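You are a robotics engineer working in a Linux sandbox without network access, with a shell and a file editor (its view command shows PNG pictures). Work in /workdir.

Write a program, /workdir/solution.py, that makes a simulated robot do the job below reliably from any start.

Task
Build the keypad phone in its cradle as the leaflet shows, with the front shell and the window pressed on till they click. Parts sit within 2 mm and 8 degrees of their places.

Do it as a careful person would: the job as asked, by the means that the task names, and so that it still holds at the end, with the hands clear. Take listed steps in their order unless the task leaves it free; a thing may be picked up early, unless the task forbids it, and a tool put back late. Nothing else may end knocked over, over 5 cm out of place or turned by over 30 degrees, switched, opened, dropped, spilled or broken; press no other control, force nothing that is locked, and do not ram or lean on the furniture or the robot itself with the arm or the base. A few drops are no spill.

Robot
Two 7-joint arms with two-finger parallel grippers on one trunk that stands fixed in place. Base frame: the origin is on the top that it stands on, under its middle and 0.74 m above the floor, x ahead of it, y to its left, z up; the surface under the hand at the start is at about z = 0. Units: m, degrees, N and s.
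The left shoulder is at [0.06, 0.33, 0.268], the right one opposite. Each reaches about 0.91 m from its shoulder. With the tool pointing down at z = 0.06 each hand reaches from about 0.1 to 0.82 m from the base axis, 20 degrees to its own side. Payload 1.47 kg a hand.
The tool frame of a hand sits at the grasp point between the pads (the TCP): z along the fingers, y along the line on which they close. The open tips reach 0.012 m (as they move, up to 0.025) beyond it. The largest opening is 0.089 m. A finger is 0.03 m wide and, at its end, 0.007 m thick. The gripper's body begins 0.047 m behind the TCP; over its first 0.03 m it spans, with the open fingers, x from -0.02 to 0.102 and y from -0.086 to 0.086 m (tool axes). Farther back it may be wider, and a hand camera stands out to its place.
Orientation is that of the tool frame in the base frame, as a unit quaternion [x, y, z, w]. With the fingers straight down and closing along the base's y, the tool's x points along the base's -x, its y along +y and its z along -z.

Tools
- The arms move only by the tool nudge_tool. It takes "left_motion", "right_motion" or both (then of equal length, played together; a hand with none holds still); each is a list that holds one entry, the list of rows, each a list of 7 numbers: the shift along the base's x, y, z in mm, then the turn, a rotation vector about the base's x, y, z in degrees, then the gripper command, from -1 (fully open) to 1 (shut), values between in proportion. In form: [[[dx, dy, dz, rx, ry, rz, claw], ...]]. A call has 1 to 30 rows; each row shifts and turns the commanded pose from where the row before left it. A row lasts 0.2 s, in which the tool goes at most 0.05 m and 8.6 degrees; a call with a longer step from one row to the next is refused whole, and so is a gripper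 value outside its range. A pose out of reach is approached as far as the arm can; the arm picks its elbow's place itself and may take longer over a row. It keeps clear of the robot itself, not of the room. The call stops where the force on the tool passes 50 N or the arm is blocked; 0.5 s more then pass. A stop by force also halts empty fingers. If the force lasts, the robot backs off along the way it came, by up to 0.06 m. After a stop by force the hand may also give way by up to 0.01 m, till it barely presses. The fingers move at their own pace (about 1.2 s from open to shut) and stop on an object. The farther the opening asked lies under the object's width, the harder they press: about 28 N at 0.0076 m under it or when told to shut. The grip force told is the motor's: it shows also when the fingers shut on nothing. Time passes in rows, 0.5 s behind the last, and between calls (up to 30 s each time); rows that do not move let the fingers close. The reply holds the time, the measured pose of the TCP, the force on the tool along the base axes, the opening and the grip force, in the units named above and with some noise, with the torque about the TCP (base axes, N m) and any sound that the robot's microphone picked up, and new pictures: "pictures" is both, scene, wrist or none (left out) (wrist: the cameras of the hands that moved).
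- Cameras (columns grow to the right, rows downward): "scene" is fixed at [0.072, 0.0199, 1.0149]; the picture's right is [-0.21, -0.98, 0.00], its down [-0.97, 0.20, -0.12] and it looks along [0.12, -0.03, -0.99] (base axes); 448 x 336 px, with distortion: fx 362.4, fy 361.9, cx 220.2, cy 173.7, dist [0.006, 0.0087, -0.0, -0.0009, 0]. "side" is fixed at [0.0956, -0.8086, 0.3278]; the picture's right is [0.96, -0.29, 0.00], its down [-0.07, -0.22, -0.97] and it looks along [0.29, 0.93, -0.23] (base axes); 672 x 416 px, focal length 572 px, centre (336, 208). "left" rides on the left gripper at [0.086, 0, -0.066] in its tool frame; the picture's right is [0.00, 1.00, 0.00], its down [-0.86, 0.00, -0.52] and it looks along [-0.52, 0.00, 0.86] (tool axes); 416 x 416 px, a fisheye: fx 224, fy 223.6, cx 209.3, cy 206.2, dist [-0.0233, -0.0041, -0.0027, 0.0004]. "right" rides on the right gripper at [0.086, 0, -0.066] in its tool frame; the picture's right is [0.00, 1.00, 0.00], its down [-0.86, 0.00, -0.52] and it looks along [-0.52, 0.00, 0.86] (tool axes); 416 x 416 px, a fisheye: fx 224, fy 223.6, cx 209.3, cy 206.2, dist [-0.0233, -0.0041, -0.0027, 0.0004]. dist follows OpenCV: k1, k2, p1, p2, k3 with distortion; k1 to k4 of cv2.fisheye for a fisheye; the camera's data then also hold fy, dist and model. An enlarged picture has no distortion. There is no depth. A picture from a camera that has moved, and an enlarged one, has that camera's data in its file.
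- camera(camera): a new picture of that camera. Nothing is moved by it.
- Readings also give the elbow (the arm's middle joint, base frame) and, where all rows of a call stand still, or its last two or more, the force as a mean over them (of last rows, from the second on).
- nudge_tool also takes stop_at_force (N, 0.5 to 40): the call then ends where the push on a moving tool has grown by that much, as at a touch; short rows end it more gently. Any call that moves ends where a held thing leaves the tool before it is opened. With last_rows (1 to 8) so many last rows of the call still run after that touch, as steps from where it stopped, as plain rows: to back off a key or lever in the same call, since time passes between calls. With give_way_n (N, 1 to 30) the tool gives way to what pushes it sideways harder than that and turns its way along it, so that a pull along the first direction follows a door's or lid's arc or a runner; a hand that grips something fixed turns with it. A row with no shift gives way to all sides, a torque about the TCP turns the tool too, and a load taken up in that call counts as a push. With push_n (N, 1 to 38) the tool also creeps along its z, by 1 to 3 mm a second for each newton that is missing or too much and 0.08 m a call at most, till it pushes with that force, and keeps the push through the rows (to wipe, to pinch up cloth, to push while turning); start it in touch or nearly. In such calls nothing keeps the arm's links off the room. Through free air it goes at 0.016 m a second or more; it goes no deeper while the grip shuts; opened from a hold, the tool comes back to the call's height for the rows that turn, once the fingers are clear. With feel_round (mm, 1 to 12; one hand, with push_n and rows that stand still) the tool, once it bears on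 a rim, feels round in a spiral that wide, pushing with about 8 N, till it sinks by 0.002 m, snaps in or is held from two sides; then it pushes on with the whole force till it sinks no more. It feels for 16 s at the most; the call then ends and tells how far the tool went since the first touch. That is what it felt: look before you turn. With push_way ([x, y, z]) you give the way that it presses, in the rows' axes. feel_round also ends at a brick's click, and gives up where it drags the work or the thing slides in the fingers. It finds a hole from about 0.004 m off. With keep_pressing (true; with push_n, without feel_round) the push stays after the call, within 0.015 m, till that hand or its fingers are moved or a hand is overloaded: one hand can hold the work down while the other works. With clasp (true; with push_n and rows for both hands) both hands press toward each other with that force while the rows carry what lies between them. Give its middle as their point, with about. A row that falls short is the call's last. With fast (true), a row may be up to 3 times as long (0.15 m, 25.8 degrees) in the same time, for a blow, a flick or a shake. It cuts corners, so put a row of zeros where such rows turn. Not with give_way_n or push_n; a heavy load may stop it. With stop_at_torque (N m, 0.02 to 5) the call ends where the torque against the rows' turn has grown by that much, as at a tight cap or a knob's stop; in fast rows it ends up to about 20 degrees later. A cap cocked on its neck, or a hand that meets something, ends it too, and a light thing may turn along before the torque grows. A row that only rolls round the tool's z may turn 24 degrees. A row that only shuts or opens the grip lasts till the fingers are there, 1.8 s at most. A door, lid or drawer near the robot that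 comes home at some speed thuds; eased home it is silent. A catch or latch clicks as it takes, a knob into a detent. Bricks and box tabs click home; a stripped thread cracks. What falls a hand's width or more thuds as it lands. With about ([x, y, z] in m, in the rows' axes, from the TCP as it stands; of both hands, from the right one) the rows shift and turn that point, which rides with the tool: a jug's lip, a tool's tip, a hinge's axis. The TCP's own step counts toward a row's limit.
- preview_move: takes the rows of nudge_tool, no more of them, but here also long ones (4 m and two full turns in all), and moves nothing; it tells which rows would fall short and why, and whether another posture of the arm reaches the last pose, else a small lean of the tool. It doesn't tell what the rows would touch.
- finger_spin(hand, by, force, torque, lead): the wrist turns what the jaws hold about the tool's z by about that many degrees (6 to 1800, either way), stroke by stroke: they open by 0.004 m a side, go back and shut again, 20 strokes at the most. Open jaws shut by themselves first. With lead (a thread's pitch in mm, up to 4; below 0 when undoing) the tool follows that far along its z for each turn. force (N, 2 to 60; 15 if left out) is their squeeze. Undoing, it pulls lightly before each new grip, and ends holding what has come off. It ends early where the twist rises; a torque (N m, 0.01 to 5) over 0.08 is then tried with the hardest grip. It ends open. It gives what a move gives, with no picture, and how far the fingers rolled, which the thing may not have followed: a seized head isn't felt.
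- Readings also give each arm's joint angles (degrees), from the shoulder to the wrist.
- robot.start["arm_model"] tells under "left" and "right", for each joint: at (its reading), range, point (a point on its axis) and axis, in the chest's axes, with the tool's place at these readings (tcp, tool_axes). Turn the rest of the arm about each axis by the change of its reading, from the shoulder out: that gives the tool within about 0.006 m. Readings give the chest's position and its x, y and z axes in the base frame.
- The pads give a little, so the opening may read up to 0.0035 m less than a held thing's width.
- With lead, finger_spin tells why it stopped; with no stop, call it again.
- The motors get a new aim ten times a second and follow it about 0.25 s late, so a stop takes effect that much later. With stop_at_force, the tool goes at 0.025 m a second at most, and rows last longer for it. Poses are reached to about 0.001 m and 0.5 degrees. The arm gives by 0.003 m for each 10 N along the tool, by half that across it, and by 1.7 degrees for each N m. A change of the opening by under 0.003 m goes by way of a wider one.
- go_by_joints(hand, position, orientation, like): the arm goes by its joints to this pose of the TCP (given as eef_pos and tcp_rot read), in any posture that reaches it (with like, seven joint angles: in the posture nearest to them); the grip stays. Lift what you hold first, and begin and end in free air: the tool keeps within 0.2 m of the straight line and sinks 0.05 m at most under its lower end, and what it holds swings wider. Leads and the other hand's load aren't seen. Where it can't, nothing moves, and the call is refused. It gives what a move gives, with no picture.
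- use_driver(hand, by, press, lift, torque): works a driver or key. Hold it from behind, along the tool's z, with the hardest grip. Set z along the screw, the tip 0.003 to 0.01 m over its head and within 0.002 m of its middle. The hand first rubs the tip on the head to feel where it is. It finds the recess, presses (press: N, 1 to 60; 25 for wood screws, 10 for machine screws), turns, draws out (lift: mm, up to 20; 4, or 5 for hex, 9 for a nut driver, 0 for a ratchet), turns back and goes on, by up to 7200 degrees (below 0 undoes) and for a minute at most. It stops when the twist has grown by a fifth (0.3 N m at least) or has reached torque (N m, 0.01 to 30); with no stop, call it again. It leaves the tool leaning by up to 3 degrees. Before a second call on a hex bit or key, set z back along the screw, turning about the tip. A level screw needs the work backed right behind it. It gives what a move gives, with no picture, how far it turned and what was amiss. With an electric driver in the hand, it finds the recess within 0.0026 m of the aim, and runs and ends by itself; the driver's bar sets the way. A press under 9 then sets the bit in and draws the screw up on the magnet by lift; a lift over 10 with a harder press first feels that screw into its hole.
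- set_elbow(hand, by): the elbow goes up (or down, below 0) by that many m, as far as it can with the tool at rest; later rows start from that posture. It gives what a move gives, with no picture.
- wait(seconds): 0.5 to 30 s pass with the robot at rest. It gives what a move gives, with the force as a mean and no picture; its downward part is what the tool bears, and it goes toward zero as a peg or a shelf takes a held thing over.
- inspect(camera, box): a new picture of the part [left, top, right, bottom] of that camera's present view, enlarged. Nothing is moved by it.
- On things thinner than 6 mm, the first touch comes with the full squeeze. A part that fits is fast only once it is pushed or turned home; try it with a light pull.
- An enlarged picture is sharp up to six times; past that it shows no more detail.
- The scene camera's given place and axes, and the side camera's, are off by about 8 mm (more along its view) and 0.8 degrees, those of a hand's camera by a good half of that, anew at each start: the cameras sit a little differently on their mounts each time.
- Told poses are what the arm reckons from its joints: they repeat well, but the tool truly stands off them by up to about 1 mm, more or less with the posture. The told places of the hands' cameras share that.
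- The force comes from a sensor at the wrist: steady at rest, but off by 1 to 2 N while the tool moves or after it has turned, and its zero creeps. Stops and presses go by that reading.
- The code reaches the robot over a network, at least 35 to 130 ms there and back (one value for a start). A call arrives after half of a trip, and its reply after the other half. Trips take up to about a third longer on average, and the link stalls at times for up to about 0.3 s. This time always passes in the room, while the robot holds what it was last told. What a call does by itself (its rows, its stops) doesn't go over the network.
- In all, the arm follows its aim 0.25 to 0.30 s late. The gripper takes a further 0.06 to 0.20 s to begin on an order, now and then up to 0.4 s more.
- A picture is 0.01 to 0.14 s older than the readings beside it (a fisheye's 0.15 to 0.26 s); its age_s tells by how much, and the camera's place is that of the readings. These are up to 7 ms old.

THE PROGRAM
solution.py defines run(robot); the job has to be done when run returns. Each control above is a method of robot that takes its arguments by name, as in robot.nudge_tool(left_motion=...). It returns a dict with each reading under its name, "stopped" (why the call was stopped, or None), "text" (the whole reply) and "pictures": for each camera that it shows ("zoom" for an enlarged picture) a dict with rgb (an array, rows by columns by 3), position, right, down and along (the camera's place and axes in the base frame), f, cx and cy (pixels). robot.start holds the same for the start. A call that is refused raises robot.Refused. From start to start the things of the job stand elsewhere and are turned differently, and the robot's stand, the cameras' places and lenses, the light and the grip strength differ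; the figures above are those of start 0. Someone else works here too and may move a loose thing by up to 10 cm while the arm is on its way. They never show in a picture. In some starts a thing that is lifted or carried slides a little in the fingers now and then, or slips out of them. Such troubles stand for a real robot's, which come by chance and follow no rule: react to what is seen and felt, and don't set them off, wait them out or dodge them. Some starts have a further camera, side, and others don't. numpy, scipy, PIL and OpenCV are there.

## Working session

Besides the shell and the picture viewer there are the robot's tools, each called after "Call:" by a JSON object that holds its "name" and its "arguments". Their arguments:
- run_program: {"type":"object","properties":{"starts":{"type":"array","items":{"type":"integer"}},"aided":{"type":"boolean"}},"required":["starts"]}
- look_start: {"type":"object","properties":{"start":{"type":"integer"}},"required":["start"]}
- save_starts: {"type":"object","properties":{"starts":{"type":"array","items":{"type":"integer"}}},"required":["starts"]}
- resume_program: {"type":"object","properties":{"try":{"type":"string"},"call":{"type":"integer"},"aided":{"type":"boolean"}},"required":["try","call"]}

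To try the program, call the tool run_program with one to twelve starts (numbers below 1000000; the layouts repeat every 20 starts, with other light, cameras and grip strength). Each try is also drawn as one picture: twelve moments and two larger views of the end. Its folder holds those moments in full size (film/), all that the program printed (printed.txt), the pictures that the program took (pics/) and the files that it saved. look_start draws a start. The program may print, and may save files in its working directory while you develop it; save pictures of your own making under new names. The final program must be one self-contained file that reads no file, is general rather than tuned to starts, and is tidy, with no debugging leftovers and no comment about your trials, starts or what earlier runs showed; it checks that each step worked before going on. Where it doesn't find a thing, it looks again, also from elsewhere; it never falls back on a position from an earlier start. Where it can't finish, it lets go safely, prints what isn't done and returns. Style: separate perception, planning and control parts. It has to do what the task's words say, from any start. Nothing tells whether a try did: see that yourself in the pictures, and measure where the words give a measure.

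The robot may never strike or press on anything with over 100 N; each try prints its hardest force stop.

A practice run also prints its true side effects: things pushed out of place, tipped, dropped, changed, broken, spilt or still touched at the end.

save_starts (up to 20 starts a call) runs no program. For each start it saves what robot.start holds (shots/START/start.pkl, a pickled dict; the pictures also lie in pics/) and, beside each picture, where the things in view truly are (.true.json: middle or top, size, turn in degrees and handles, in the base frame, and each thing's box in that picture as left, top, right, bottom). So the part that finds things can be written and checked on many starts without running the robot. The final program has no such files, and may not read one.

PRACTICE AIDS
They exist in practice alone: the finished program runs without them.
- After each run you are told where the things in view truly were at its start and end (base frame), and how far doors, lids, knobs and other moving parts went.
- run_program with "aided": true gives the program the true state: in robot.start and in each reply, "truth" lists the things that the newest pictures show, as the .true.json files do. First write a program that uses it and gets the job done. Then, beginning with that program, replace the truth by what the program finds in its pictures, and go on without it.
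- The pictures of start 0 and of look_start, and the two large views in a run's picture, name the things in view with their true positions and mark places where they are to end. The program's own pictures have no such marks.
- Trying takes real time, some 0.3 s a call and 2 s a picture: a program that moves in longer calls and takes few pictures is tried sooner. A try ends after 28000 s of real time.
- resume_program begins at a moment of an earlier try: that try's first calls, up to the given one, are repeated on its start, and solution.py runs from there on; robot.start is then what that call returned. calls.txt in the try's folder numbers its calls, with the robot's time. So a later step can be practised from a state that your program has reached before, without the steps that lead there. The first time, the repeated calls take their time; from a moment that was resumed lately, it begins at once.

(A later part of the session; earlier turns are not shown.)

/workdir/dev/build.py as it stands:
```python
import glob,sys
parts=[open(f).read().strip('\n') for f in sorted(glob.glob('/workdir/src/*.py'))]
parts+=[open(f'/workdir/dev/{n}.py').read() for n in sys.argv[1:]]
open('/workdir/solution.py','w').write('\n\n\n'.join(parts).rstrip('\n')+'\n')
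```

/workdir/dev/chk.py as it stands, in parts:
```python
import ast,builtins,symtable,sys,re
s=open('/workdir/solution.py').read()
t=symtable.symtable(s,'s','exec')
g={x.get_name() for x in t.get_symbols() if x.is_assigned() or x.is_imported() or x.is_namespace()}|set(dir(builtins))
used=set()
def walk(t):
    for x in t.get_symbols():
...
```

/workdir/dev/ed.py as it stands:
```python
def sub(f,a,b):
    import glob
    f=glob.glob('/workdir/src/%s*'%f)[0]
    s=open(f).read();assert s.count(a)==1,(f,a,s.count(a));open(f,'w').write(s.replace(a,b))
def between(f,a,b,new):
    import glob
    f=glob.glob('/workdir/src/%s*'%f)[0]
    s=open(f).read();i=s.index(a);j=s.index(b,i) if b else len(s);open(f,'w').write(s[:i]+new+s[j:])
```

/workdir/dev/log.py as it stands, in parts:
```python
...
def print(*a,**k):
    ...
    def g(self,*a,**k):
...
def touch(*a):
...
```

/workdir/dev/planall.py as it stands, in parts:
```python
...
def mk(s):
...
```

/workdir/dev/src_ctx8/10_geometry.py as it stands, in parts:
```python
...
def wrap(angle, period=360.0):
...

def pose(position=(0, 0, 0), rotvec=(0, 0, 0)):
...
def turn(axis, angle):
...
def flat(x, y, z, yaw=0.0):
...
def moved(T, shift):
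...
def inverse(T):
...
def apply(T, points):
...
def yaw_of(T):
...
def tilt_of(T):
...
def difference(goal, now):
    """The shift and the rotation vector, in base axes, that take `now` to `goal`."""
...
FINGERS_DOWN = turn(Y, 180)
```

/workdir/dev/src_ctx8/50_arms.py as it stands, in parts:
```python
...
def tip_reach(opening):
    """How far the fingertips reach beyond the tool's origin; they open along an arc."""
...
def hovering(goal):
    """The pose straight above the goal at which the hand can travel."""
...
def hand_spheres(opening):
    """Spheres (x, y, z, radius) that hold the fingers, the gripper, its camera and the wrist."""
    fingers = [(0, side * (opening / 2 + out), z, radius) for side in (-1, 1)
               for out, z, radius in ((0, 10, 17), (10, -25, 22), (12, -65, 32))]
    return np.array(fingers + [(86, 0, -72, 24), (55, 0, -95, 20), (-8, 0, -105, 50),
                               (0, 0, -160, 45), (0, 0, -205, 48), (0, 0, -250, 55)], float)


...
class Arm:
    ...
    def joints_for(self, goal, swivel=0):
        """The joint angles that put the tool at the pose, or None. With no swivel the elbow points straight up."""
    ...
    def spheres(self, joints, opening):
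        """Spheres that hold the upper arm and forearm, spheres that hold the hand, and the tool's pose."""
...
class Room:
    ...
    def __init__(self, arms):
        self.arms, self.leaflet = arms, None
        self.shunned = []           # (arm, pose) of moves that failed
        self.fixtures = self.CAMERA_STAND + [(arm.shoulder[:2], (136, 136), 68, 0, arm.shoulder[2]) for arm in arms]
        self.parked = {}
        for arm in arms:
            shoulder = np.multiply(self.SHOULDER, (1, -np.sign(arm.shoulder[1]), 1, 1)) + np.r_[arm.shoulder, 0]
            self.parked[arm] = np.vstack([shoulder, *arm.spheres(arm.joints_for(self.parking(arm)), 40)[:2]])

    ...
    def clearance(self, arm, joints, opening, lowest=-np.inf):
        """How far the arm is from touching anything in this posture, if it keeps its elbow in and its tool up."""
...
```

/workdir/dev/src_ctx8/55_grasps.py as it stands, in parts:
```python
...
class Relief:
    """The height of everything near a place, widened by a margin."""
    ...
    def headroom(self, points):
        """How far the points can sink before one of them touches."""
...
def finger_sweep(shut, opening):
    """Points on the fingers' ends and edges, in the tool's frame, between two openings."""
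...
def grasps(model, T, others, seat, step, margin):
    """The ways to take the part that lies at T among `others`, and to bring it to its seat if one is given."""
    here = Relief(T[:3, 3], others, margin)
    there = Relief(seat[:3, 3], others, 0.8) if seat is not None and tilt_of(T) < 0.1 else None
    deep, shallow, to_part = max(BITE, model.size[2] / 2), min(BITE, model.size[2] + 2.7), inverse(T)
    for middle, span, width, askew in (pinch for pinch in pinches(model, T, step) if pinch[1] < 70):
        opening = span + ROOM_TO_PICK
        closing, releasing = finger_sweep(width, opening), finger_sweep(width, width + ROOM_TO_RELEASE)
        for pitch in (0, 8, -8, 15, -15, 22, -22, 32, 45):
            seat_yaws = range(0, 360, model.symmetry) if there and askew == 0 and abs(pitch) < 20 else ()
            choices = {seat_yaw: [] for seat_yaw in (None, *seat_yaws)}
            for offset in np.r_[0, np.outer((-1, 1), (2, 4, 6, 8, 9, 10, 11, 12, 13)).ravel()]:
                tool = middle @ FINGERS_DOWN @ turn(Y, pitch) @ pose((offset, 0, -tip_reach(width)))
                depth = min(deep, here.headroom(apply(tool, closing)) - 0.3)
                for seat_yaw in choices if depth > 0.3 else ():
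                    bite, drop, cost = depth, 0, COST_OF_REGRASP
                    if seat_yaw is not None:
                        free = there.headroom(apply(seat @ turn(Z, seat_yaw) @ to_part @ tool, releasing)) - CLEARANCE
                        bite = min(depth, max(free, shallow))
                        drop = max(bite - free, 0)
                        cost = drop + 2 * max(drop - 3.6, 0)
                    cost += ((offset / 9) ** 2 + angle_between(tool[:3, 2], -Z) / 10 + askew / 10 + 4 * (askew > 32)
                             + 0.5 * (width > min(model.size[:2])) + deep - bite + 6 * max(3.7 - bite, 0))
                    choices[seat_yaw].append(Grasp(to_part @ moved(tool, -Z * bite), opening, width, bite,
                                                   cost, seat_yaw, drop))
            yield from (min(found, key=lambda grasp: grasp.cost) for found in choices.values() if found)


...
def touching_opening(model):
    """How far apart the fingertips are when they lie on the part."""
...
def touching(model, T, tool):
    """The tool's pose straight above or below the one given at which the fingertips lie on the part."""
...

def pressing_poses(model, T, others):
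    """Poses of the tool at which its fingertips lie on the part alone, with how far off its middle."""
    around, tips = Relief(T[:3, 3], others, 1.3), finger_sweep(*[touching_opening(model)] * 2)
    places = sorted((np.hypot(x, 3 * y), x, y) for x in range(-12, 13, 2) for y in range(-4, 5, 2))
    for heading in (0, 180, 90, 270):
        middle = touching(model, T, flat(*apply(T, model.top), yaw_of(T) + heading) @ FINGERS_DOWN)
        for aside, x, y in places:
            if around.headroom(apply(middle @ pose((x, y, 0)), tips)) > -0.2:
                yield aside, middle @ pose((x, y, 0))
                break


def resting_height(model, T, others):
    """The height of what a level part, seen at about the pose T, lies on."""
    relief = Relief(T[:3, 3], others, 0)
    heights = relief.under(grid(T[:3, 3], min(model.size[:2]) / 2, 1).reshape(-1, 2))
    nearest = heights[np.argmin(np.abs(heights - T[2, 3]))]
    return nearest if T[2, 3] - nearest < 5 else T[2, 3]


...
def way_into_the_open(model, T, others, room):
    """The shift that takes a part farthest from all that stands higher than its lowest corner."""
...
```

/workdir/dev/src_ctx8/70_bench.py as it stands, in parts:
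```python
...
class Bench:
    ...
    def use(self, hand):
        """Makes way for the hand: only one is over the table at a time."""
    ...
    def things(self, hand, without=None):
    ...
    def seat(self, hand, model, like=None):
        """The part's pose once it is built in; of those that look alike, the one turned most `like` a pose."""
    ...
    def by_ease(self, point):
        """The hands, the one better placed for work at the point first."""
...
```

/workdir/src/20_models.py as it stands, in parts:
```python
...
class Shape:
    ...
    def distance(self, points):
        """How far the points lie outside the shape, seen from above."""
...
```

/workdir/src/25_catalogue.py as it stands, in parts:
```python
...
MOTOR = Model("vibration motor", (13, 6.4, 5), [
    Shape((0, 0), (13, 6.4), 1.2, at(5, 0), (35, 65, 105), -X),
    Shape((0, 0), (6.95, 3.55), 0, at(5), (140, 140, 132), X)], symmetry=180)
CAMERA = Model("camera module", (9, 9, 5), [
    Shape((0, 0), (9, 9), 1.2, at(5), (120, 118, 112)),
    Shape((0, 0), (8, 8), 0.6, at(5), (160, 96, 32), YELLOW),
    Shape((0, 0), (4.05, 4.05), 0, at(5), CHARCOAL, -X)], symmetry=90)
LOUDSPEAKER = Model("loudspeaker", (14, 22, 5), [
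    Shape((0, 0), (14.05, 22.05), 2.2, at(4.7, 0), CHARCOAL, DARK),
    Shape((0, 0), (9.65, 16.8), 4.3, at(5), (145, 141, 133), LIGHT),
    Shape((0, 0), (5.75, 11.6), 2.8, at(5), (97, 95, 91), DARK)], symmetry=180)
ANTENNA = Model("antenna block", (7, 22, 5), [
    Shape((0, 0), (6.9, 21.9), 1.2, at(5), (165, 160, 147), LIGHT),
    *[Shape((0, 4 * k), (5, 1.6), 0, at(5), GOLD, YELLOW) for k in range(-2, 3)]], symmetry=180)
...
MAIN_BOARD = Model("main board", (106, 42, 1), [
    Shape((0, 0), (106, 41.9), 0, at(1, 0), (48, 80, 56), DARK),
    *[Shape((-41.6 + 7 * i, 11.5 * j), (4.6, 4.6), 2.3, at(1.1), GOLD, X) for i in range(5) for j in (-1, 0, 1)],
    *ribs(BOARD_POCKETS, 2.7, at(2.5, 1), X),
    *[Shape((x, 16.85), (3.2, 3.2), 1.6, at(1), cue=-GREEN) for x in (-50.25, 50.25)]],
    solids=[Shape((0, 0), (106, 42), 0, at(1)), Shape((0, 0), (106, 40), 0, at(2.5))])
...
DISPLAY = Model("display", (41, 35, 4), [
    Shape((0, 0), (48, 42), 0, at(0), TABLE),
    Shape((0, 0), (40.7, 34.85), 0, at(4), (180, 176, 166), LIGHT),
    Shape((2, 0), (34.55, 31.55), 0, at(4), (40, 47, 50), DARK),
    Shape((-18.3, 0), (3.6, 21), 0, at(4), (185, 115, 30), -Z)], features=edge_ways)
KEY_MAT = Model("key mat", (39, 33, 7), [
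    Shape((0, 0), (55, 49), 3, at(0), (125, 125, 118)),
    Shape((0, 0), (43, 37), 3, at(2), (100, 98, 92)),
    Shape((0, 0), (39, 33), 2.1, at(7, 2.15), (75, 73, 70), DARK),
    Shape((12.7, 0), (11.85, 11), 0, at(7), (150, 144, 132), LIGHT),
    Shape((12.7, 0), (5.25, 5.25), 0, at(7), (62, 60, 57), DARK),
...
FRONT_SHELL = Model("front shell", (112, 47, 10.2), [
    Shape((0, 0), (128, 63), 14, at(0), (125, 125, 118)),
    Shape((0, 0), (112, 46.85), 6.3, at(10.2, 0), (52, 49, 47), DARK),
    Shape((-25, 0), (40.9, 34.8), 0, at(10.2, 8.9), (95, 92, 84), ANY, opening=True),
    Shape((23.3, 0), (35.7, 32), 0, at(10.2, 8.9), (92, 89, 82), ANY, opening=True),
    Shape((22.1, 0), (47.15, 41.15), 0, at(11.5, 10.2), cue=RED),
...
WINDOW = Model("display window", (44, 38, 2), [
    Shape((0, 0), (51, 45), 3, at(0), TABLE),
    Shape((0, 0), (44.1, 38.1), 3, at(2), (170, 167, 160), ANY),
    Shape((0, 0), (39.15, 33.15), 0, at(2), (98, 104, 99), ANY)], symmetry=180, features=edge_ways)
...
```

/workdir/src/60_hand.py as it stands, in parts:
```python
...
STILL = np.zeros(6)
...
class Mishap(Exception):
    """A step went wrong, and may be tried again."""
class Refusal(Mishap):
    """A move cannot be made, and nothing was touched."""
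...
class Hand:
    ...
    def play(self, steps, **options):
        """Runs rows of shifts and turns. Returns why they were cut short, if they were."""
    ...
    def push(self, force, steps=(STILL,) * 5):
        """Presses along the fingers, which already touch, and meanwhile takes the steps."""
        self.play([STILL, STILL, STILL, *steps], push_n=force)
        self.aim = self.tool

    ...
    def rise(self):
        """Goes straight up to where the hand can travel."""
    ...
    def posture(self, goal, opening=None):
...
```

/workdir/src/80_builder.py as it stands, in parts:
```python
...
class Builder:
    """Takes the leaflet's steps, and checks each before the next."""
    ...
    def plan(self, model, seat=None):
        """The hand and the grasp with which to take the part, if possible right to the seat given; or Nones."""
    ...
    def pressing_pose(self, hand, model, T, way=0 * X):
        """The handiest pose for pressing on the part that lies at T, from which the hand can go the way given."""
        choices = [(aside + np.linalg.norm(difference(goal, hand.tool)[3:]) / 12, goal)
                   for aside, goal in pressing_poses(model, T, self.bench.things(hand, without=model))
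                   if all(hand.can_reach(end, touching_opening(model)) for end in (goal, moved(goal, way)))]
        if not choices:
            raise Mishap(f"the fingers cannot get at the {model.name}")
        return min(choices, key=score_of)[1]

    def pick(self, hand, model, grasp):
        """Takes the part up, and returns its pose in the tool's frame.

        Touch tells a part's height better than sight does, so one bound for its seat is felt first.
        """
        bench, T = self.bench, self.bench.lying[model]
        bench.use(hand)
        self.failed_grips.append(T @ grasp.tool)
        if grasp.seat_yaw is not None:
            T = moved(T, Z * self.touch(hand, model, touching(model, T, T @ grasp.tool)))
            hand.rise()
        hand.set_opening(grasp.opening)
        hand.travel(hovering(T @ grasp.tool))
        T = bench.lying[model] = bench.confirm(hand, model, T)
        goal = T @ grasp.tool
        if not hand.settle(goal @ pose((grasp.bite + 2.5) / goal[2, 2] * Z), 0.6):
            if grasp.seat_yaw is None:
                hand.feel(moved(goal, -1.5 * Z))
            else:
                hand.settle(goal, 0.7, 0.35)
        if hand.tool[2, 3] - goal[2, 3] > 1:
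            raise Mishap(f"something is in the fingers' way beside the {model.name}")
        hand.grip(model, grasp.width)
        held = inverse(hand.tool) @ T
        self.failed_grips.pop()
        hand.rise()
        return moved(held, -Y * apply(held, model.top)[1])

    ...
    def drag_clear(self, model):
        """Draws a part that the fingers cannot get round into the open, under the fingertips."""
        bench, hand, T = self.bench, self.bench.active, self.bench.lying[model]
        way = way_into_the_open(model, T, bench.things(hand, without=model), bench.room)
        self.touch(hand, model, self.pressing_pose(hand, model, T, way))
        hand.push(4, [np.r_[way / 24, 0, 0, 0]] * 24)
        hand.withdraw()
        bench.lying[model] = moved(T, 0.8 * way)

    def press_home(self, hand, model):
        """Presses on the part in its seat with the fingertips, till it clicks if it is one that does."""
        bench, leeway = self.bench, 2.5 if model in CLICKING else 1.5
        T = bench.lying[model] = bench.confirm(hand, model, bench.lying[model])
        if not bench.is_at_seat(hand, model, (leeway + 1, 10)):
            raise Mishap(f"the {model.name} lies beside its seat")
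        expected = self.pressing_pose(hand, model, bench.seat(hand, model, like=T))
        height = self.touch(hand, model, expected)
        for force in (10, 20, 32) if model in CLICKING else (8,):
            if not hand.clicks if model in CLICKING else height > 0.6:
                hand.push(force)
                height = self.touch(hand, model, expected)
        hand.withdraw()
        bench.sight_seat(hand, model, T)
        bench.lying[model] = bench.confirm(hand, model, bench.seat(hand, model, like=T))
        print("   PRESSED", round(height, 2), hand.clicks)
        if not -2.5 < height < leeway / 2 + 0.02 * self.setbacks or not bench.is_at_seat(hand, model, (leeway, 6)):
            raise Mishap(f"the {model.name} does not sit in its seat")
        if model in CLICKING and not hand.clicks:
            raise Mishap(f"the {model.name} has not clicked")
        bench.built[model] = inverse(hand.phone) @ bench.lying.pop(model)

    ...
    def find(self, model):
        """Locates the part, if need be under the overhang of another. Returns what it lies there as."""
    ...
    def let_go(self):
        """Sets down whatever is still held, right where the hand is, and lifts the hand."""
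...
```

View /workdir/v/a.png

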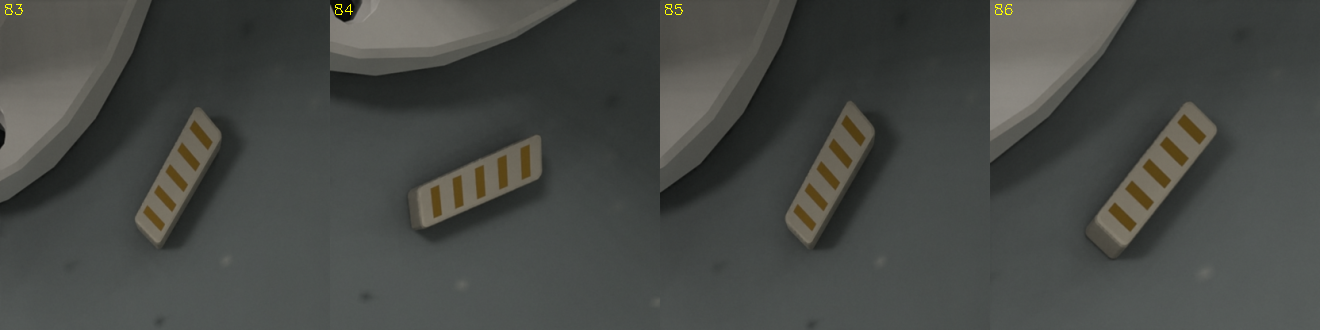

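```bash
cd /workdir; sed -i 's/for pitch in (0, 8, -8, 15, -15, 22, -22, 32, 45):/for pitch in (0, 8, -8, 15, -15, 22, -22, 32, 45, 55):/' src/55_grasps.py; cat > /tmp/t.py <<'E'
import sys
__name__='x'
exec(open('/workdir/dev/planall.py').read())
b=mk(13);B=b.bench
B.lying.pop(CAMERA)
rng=np.random.default_rng(int(sys.argv[1]))
cases=[(135,362,29)]*(sys.argv[1]=='0')
for k in range(14):
    r=rng.uniform(80,125);a=rng.uniform(-150,100)
    cases.append((60+r*np.cos(np.radians(a)),330+r*np.sin(np.radians(a)),rng.uniform(0,180)))
for x,y,yaw in cases:
    B.lying[ANTENNA]=flat(x,y,0,yaw)
    t=time.time();h,g=b.plan(ANTENNA,B.seat(B.active,ANTENNA))
    print(np.round([x,y,yaw,np.hypot(x-60,y-330)]),round(time.time()-t), h and '%s c%.1f w%.0f b%.1f p%.0f'%(h.side,g.cost,g.width,g.bite,180-tilt_of(g.tool)))
E
python3 /tmp/t.py 0 > /tmp/a0 & python3 /tmp/t.py 1 > /tmp/a1; wait; cat /tmp/a0 /tmp/a1
```

```text
[135. 362.  29.  82.] 14 None
[ 74. 222.   7. 109.] 10 right c19.2 w22 b3.6 p32
[108. 395. 164.  81.] 18 None
[151. 387.  98. 107.] 13 right c22.5 w7 b3.3 p45
[132. 429.   0. 122.] 7 left c16.7 w22 b3.6 p32
[-33. 256. 131. 119.] 5 right c17.6 w7 b4.0 p22
[ 96. 410.  97.  88.] 19 None
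[127. 265.   5.  93.] 12 right c22.6 w7 b3.1 p55
[142. 356. 116.  86.] 13 None
[123. 243. 179. 108.] 4 right c15.0 w22 b4.0 p22
[176. 375. 117. 124.] 4 right c16.7 w22 b3.6 p32
[127. 242.  24. 111.] 4 right c14.5 w7 b4.0 p22
[167. 294.  56. 112.] 1 right c6.4 w7 b3.9 p15
[ 91. 427. 168. 102.] 17 None
[155. 318.  58.  96.] 5 right c17.0 w7 b4.0 p22
[ 64. 433.  26. 103.] 20 None
[ 98. 213.  76. 123.] 5 right c14.5 w7 b4.0 p22
[139. 243.  99. 117.] 4 right c14.3 w7 b3.9 p15
[124. 380.  97.  81.] 16 None
[125. 399.  55.  95.] 16 None
[ 15. 240.  73. 100.] 12 right c23.1 w7 b3.3 p45
[ 69. 241. 135.  89.] 13 right c25.0 w22 b3.1 p55
[141. 286. 177.  93.] 11 right c23.1 w22 b3.1 p55
[165. 394.  97. 123.] 5 left c17.4 w22 b3.6 p32
[ 29. 243. 175.  92.] 12 right c25.1 w7 b3.1 p55
[  7. 242. 112. 103.] 10 right c21.8 w22 b3.3 p45
[175. 337. 165. 115.] 4 right c15.0 w22 b4.0 p22
[138. 305.  83.  82.] 12 None
[141. 345. 153.  83.] 12 None
```

```bash
cd /workdir; cat > /tmp/t2.py <<'E'
import sys
__name__='x'
exec(open('/workdir/dev/planall.py').read())
b=mk(13);B=b.bench
T=B.lying[ANTENNA]=flat(135,362,0,29)
G=list(grasps(ANTENNA,T,B.things(B.active,without=ANTENNA),None,6,1.2))
for h in B.hands[:1]:
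  lo,hi=h.arm.low.copy(),h.arm.high.copy()
  h.arm.low[:]=-400;h.arm.high[:]=400
  for g in G:
    goal=T@g.tool
    if abs(180-tilt_of(goal))<40 or abs(wrap(yaw_of(goal@FINGERS_DOWN)-25))>25: continue
    out=[]
    for G2 in goal,hovering(goal):
      j=h.arm.joints_for(G2)
      if j is None: out.append('noik');continue
      links,hand,tool=h.arm.spheres(j,g.opening);moving=np.r_[links[4:],hand]
      d=B.room.distance(moving[:,:3])-moving[:,3]
      out.append('%s room %.0f@%d c%.0f'%(j.round(),d.min(),d.argmin()-8,B.room.clearance(h.arm,j,g.opening)))
    print(round(yaw_of(goal@FINGERS_DOWN)),round(180-tilt_of(goal)),round(apply(inverse(g.tool),ANTENNA.top)[0]),*out)
E
python3 /tmp/t2.py
```

```text
29 45 -11 [ -27.   -3.    0.  166.    2.   61. -179.] room -12@6 c-12 [ -27.  -12.    0.  166.    1.   71. -179.] room -12@6 c-12
29 55 -10 [ -27.   10.    0.  157.    2.   68. -180.] room 1@3 c1 [ -27.    1.    0.  158.    1.   76. -179.] room 1@3 c1
35 45 -11 [ -31.   -3.    0.  166.    3.   61. -179.] room -12@6 c-12 [ -31.  -12.    0.  166.    3.   71. -178.] room -12@6 c-12
35 55 -10 [ -31.   10.    0.  158.    3.   68. -179.] room -1@3 c-1 [ -32.    1.    0.  158.    3.   76. -179.] room -0@3 c-0
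41 45 -11 [ -35.   -3.    0.  167.    5.   61. -178.] room -12@6 c-12 [ -35.  -12.    0.  166.    4.   71. -177.] room -12@6 c-12
41 55 -10 [ -36.   10.    0.  158.    5.   67. -179.] room -2@3 c-2 [ -36.    1.    0.  159.    4.   76. -178.] room -2@3 c-2
47 45 -11 [ -39.   -3.    0.  167.    7.   61. -177.] room -12@6 c-12 [ -39.  -13.    0.  167.    6.   71. -176.] room -12@6 c-12
47 55 -10 [ -40.    9.    0.  158.    6.   67. -178.] room -4@3 c-4 [ -40.    1.    0.  159.    6.   75. -178.] room -4@3 c-4
5 45 -11 [-11.  -3.   0. 167.  -5.  61. 178.] room -12@6 c-12 [-11. -12.   0. 166.  -4.  71. 177.] room -12@6 c-12
5 55 -10 [-10.  10.   0. 158.  -5.  67. 179.] room -2@0 c-2 [-10.   1.   0. 159.  -4.  76. 178.] room -2@0 c-2
11 45 -11 [-15.  -3.   0. 166.  -3.  61. 179.] room -12@6 c-12 [-15. -12.   0. 166.  -3.  71. 178.] room -12@6 c-12
11 55 -10 [-15.  10.   0. 158.  -3.  68. 179.] room -1@0 c-1 [-14.   1.   0. 158.  -3.  76. 179.] room -1@0 c-1
17 45 -11 [-19.  -3.   0. 166.  -2.  61. 179.] room -12@6 c-12 [-19. -12.   0. 166.  -1.  71. 179.] room -12@6 c-12
17 55 -10 [-19.  10.   0. 157.  -2.  68. 180.] room 1@0 c1 [-19.   1.   0. 158.  -1.  76. 179.] room 1@0 c1
23 45 -11 [-23.  -3.   0. 166.  -0.  62. 180.] room -12@6 c-12 [-23. -12.   0. 166.  -0.  71. 180.] room -12@6 c-12
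23 55 -10 [-23.  10.   0. 157.  -0.  68. 180.] room 2@0 c2 [-23.   1.   0. 158.  -0.  76. 180.] room 2@0 c2
```

```bash
cd /workdir; cat > /tmp/e.py <<'E'
exec(open('/workdir/dev/ed.py').read())
between('55','def pressing_poses','def resting_height','''def pressing_poses(model, T, others):
    """Poses of the tool at which its fingertips lie on the part alone, with how far off its middle and off upright."""
    around, tips = Relief(T[:3, 3], others, 1.3), finger_sweep(*[touching_opening(model)] * 2)
    places = sorted((np.hypot(x, 3 * y), x, y) for x in range(-12, 13, 2) for y in range(-4, 5, 2))
    leaning = itertools.product(range(0, 360, 30), (38, -38)) if model.is_small else ()
    for heading, lean in ((0, 0), (180, 0), (90, 0), (270, 0), *leaning):
        top = flat(*apply(T, model.top), yaw_of(T) + heading) @ FINGERS_DOWN
        middle = touching(model, T, top @ turn(X, lean) @ pose((0, -5 * np.sign(lean), -tip_reach(0))))
        for aside, x, y in places:
            goal = moved(middle, top[:3, :2] @ (x, y))
            if around.headroom(apply(goal, tips)) > -0.2:
                yield aside + abs(lean), goal
                break


''')
sub('80','''raise Mishap(f"the fingers cannot get at the {model.name}")''','''raise Refusal(f"the fingers cannot get at the {model.name}")''')
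between('80','''        bench, hand, T = self.bench, self.bench.active, self.bench.lying[model]
        way = way_into''','    def press_home','''        bench, T = self.bench, self.bench.lying[model]
        way = way_into_the_open(model, T, bench.things(bench.active, without=model), bench.room)
        for hand in bench.by_ease(T[:3, 3]):
            with contextlib.suppress(Refusal):
                goal = self.pressing_pose(hand, model, T, way)
                self.touch(bench.use(hand), model, goal)
                hand.push(4, [np.r_[way / 24, 0, 0, 0]] * 24)
                hand.rise()
                bench.lying[model] = moved(T, 0.8 * way)
                return
        raise Mishap(f"no hand can get at the {model.name}")

''')
sub('60','''        """Presses along the fingers, which already touch, and meanwhile takes the steps."""
        self.play([STILL, STILL, STILL, *steps], push_n=force)''','''        """Presses down with the fingers, which already touch, and meanwhile takes the steps."""
        self.play([STILL, STILL, STILL, *steps], push_n=force, push_way=[0, 0, -1])''')
E
python3 /tmp/e.py; cat > /tmp/t.py <<'E'
import sys
__name__='x'
exec(open('/workdir/dev/planall.py').read())
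b=mk(13);B=b.bench
B.lying.pop(CAMERA)
for x,y,yaw in [(135,362,29),(108,395,164),(96,410,97),(142,356,116),(91,427,168),(64,433,26),(124,380,97),(125,399,55),(138,305,83),(141,345,153),(70,20,0),(130,-300,30)]:
    T=B.lying[ANTENNA]=flat(x,y,0,yaw);t=time.time()
    way=way_into_the_open(ANTENNA,T,B.things(B.active,without=ANTENNA),B.room);out=[]
    for h in B.hands:
        try:
            g=b.pressing_pose(h,ANTENNA,T,way);tips=apply(g,finger_sweep(.6,.6));out.append((h.side,(-g[:3,2]).round(2),tips[tips[:,2]<tips[:,2].min()+.01].mean(0).round(1),h.posture(g,1).round()))
        except Refusal: pass
    print(x,y,way.round(),out,round(time.time()-t,1))
E
python3 /tmp/t.py | sed 's/array//g'
```

```text
135 362 [25.  9.  0.] [] 1.1
108 395 [13. 23.  0.] [] 1.1
96 410 [13. 23.  0.] [('left', ([0.49, 0.37, 0.79]), ([ 97.1, 410.8,   5. ]), ([-48., -11.,   0., 171.,  -8.,  57.,  85.]))] 1.1
142 356 [25.  9.  0.] [('left', ([0.34, 0.51, 0.79]), ([142.8, 357.2,   5. ]), ([-41., -13.,   0., 173.,  11.,  57.,  96.]))] 1.1
91 427 [ 5. 27.  0.] [('left', ([0.59, 0.19, 0.79]), ([ 92.3, 427.4,   5. ]), ([-41., -12.,   0., 172., -17.,  57.,  81.]))] 1.1
64 433 [ 5. 27.  0.] [('left', ([0.55, 0.27, 0.79]), ([ 65.3, 433.6,   5. ]), ([-53., -14.,   0., 174., -19.,  56.,  79.]))] 1.1
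124 380 [21. 17.  0.] [] 1.0
125 399 [21. 17.  0.] [('left', ([0.56, 0.26, 0.79]), ([126.3, 399.6,   5. ]), ([-34.,  -9.,   0., 169.,  -7.,  58.,  86.])), ('right', ([ 0.5 , -0.35,  0.79]), ([126.1, 398.2,   5. ]), ([ 76.,  59.,   0.,  68.,  49.,  50., -11.]))] 1.1
138 305 [25. -9.  0.] [] 1.1
141 345 [25.  9.  0.] [] 1.1
70 20 [25.  9.  0.] [] 1.0
130 -300 [25.  9.  0.] [] 1.1
```

```bash
cd /workdir; sed -i 's/(38, -38)) if model.is_small/(46, -46)) if model.is_small/; s/pose((0, -5 \* np.sign(lean)/pose((0, -4 * np.sign(lean)/' src/55_grasps.py; python3 /tmp/t.py | sed 's/array//g' | cut -c1-150; python3 dev/build.py log; python3 dev/chk.py; awk 'length>120' src/*.py
```

```text
135 362 [25.  9.  0.] [] 1.1
108 395 [13. 23.  0.] [] 1.2
96 410 [13. 23.  0.] [('left', ([0.57, 0.43, 0.69]), ([ 97.5, 411.2,   5. ]), ([-47.,  -0.,   0., 164.,  -8.,  62.,  87.]))] 1.2
142 356 [25.  9.  0.] [('left', ([0.4 , 0.6 , 0.69]), ([143.1, 357.6,   5. ]), ([-43.,  -1.,   0., 166.,  11.,  61.,  94.])), ('right', ([ 0.6 , -0.4 
91 427 [ 5. 27.  0.] [('left', ([0.68, 0.22, 0.69]), ([ 92.8, 427.6,   5. ]), ([-38.,  -1.,   0., 166., -17.,  61.,  84.]))] 1.0
64 433 [ 5. 27.  0.] [('left', ([0.65, 0.32, 0.69]), ([ 65.7, 433.8,   5. ]), ([-49.,  -2.,   0., 167., -19.,  60.,  83.]))] 1.0
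124 380 [21. 17.  0.] [] 1.0
125 399 [21. 17.  0.] [('left', ([0.65, 0.3 , 0.69]), ([126.7, 399.8,   5. ]), ([-33.,   1.,   0., 162.,  -6.,  62.,  87.])), ('right', ([ 0.59, -0.41
unused globals ['GOLD', 'GREEN', 'PINS']
2118 lines; long: 15
Traceback (most recent call last):
  File "/tmp/t.py", line 11, in <module>
    g=b.pressing_pose(h,ANTENNA,T,way);tips=apply(g,finger_sweep(.6,.6));out.append((h.side,(-g[:3,2]).round(2),tips[tips[:,2]<tips[:,2].min()+.01].mean(0).round(1),h.posture(g,1).round()))
                                                                                                                                                                     ^^^^^^^^^^^^^^^^^^^^
AttributeError: 'NoneType' object has no attribute 'round'
```

```bash
cd /workdir; sed -i 's/(arm.shoulder\[:2\], (136, 136), 68, 0/(arm.shoulder[:2], (134, 134), 67, 0/; s/((0, 10, 17), (10, -25, 22)/((0, 10, 16), (10, -25, 22)/' src/50_arms.py; sed -i 's/h.posture(g,1)/h.posture(g,.6)/' /tmp/t.py; python3 /tmp/t.py | sed 's/array//g' | cut -c1-90; python3 dev/build.py log
```

```text
135 362 [25.  9.  0.] [('left', ([0.37, 0.62, 0.69]), ([136. , 363.6,   5. ]), ([-47.,  -2
108 395 [13. 23.  0.] [] 1.1
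96 410 [13. 23.  0.] [('left', ([0.57, 0.43, 0.69]), ([ 97.5, 411.2,   5. ]), ([-47.,  -0.
142 356 [25.  9.  0.] [('left', ([0.4 , 0.6 , 0.69]), ([143.1, 357.6,   5. ]), ([-43.,  -1
91 427 [ 5. 27.  0.] [('left', ([0.68, 0.22, 0.69]), ([ 92.8, 427.6,   5. ]), ([-38.,  -1.
64 433 [ 5. 27.  0.] [('left', ([0.65, 0.32, 0.69]), ([ 65.7, 433.8,   5. ]), ([-49.,  -2.
124 380 [21. 17.  0.] [('left', ([0.57, 0.43, 0.69]), ([125.5, 381.2,   5. ]), ([-37.,  -0
125 399 [21. 17.  0.] [('left', ([0.65, 0.3 , 0.69]), ([126.7, 399.8,   5. ]), ([-33.,   1
138 305 [25. -9.  0.] [('left', ([ 0.57, -0.43,  0.69]), ([139.5, 303.8,   5. ]), ([ 31., 
141 345 [25.  9.  0.] [('left', ([0.33, 0.64, 0.69]), ([141.9, 346.7,   5. ]), ([-46.,  -3
70 20 [25.  9.  0.] [] 0.9
130 -300 [25.  9.  0.] [] 1.1
```

```bash
cd /workdir; cat > dev/t7.py <<'E'
_pp=pressing_poses;LEAN=[1]
def pressing_poses(*a): return [x for x in _pp(*a) if (x[0]>=46)==LEAN[0]]
def install_(b,m):
    if m in (FRONT_SHELL,DISPLAY,KEY_MAT,WINDOW,MAIN_BOARD): return
    LEAN[0]=m in (MOTOR,CAMERA,ANTENNA,LOUDSPEAKER)
    try:
        b.find(m);T=b.bench.lying[m];b.drag_clear(m);w=b.bench.lying[m];b.find(m)
        print('DRAG',m.name,T[:3,3].round(),'wanted',(difference(w,T)[:3]/.8).round(),'got',difference(b.bench.lying[m],T).round())
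    except Mishap as e: print('FAILED',e);b.let_go()
Builder.install=install_
E
python3 dev/build.py t7 log
```

```text
(no output)
```

Call:
{"name": "run_program", "arguments": {"starts": [33,20], "aided": true}}

```text
start 33: the program ran to its end; ended at 404 s after 242 calls; force stops 0; side effects: none; picture: runs/027_start33/film.png
truly, at the start (base frame, m): antenna block middle [0.19, 0.337, 0.003], turned -53.0 degrees; loudspeaker middle [0.148, -0.034, 0.003], turned 173.0 degrees; camera module middle [0.156, 0.253, 0.003], turned 77.0 degrees; vibration motor middle [0.377, -0.025, 0.003], turned -18.0 degrees; grey battery middle [0.43, 0.306, 0.008], turned 42.0 degrees; main board middle [0.406, 0.225, 0.013], turned -95.0 degrees; key mat middle [0.247, -0.222, 0.015], turned -107.0 degrees; small display middle [0.271, -0.14, 0.014], turned -107.0 degrees; earpiece middle [0.094, -0.139, 0.002], turned 166.0 degrees; front shell middle [0.378, -0.219, 0.011], turned -107.0 degrees; display window middle [0.331, -0.163, 0.013], turned -107.0 degrees; back shell middle [0.293, 0.02, 0.018], turned -90.0 degrees; parts board middle [0.359, 0.229, 0.006], turned -95.0 degrees; leaflet middle [0.609, 0.084, 0.133], turned -97.0 degrees; parts board middle [0.318, -0.201, 0.006], turned -107.0 degrees
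truly, at the end (base frame, m): antenna block middle [0.195, 0.34, 0.003], turned -53.0 degrees; loudspeaker middle [0.174, -0.043, 0.003], turned 173.0 degrees; camera module middle [0.174, 0.239, 0.003], turned 77.0 degrees; vibration motor middle [0.354, -0.018, 0.003], turned -18.0 degrees; grey battery middle [0.43, 0.309, 0.008], turned 45.0 degrees; main board middle [0.406, 0.225, 0.013], turned -95.0 degrees; key mat middle [0.247, -0.222, 0.015], turned -107.0 degrees; small display middle [0.271, -0.14, 0.014], turned -107.0 degrees; earpiece middle [0.118, -0.15, 0.002], turned 166.0 degrees; front shell middle [0.378, -0.219, 0.011], turned -107.0 degrees; display window middle [0.331, -0.163, 0.013], turned -107.0 degrees
DRAG vibration motor [376. -24.   0.] wanted [-23.   8.   0.] got [-23.   7.   0.   0.   0.  -0.]
DRAG camera module [155. 253.   0.] wanted [ 18. -15.   0.] got [ 19. -14.   0.   0.   0.   0.]
DRAG loudspeaker [147. -34.   0.] wanted [ 26. -10.   0.] got [26. -9.  0.  0.  0.  0.]
DRAG antenna block [189. 337.   0.] wanted [27.  0.  0.] got [5. 3. 0. 0. 0. 0.]
DRAG battery [430. 306.   5.] wanted [-30.  25.   0.] got [-0.  3.  0. -9.  1.  3.]
DRAG earpiece [  94. -139.    0.] wanted [23. -8.  0.] got [ 23. -10.   0.   0.   0.   0.]
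Not done: vibration motor, camera module, loudspeaker, antenna block, battery, main board, earpiece, display, key mat, front shell, display window.
real 520

start 20: the program ran to its end; ended at 402 s after 236 calls; force stops 0; side effects: none; picture: runs/027_start20/film.png
truly, at the start (base frame, m): antenna block middle [0.173, 0.205, 0.008], turned -176.0 degrees; loudspeaker middle [0.439, 0.012, 0.003], turned 139.0 degrees; camera module middle [0.416, 0.05, 0.003], turned -154.0 degrees; vibration motor middle [0.365, 0.181, 0.003], turned 127.0 degrees; grey battery middle [0.296, 0.31, 0.006], turned -142.0 degrees; main board middle [0.293, 0.21, 0.013], turned -87.0 degrees; key mat middle [0.21, -0.256, 0.015], turned -105.0 degrees; small display middle [0.233, -0.174, 0.014], turned -105.0 degrees; earpiece middle [0.405, -0.031, 0.002], turned -145.0 degrees; front shell middle [0.341, -0.25, 0.011], turned -105.0 degrees; display window middle [0.293, -0.196, 0.013], turned -105.0 degrees; leaflet middle [0.58, 0.022, 0.133], turned -86.0 degrees; parts board middle [0.245, 0.208, 0.006], turned -87.0 degrees; parts board middle [0.281, -0.234, 0.006], turned -105.0 degrees; back shell middle [0.293, 0.02, 0.018], turned -90.0 degrees; connector bracket middle [0.365, -0.449, 0.007], turned -90.0 degrees
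truly, at the end (base frame, m): antenna block middle [0.169, 0.205, 0.008], turned 179.0 degrees; loudspeaker middle [0.412, 0.013, 0.003], turned 139.0 degrees; camera module middle [0.396, 0.05, 0.003], turned -154.0 degrees; vibration motor middle [0.375, 0.123, 0.003], turned 113.0 degrees; grey battery middle [0.293, 0.321, 0.005], turned -142.0 degrees; main board middle [0.273, 0.202, 0.012], turned -88.0 degrees; key mat middle [0.21, -0.256, 0.015], turned -105.0 degrees; small display middle [0.233, -0.174, 0.014], turned -105.0 degrees; earpiece middle [0.382, -0.031, 0.002], turned -145.0 degrees; front shell middle [0.341, -0.25, 0.011], turned -105.0 degrees; display window middle [0.293, -0.196, 0.013], turned -105.0 degrees
DRAG vibration motor [365. 181.   0.] wanted [-23.  -8.   0.] got [  9. -58.   0.   0.   0. -14.]
DRAG camera module [416.  50.   0.] wanted [-24.   0.   0.] got [-20.  -0.   0.   0.   0.   0.]
DRAG loudspeaker [439.  12.   0.] wanted [-28.   0.   0.] got [-27.   1.   0.   0.   0.  -0.]
DRAG antenna block [169. 205.   5.] wanted [ 21. -17.   0.] got [ 1. -0.  0.  0.  0. -4.]
DRAG battery [294. 308.   3.] wanted [-7. 38.  0.] got [-2. 13. -0.  2.  1.  2.]
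DRAG earpiece [405. -31.   0.] wanted [-25.   0.   0.] got [-23.   0.   0.   0.   0.  -0.]
Not done: vibration motor, camera module, loudspeaker, antenna block, battery, main board, earpiece, display, key mat, front shell, display window.
real 518
```

```bash
cd /workdir; python3 dev/build.py log
```

```text
(no output)
```

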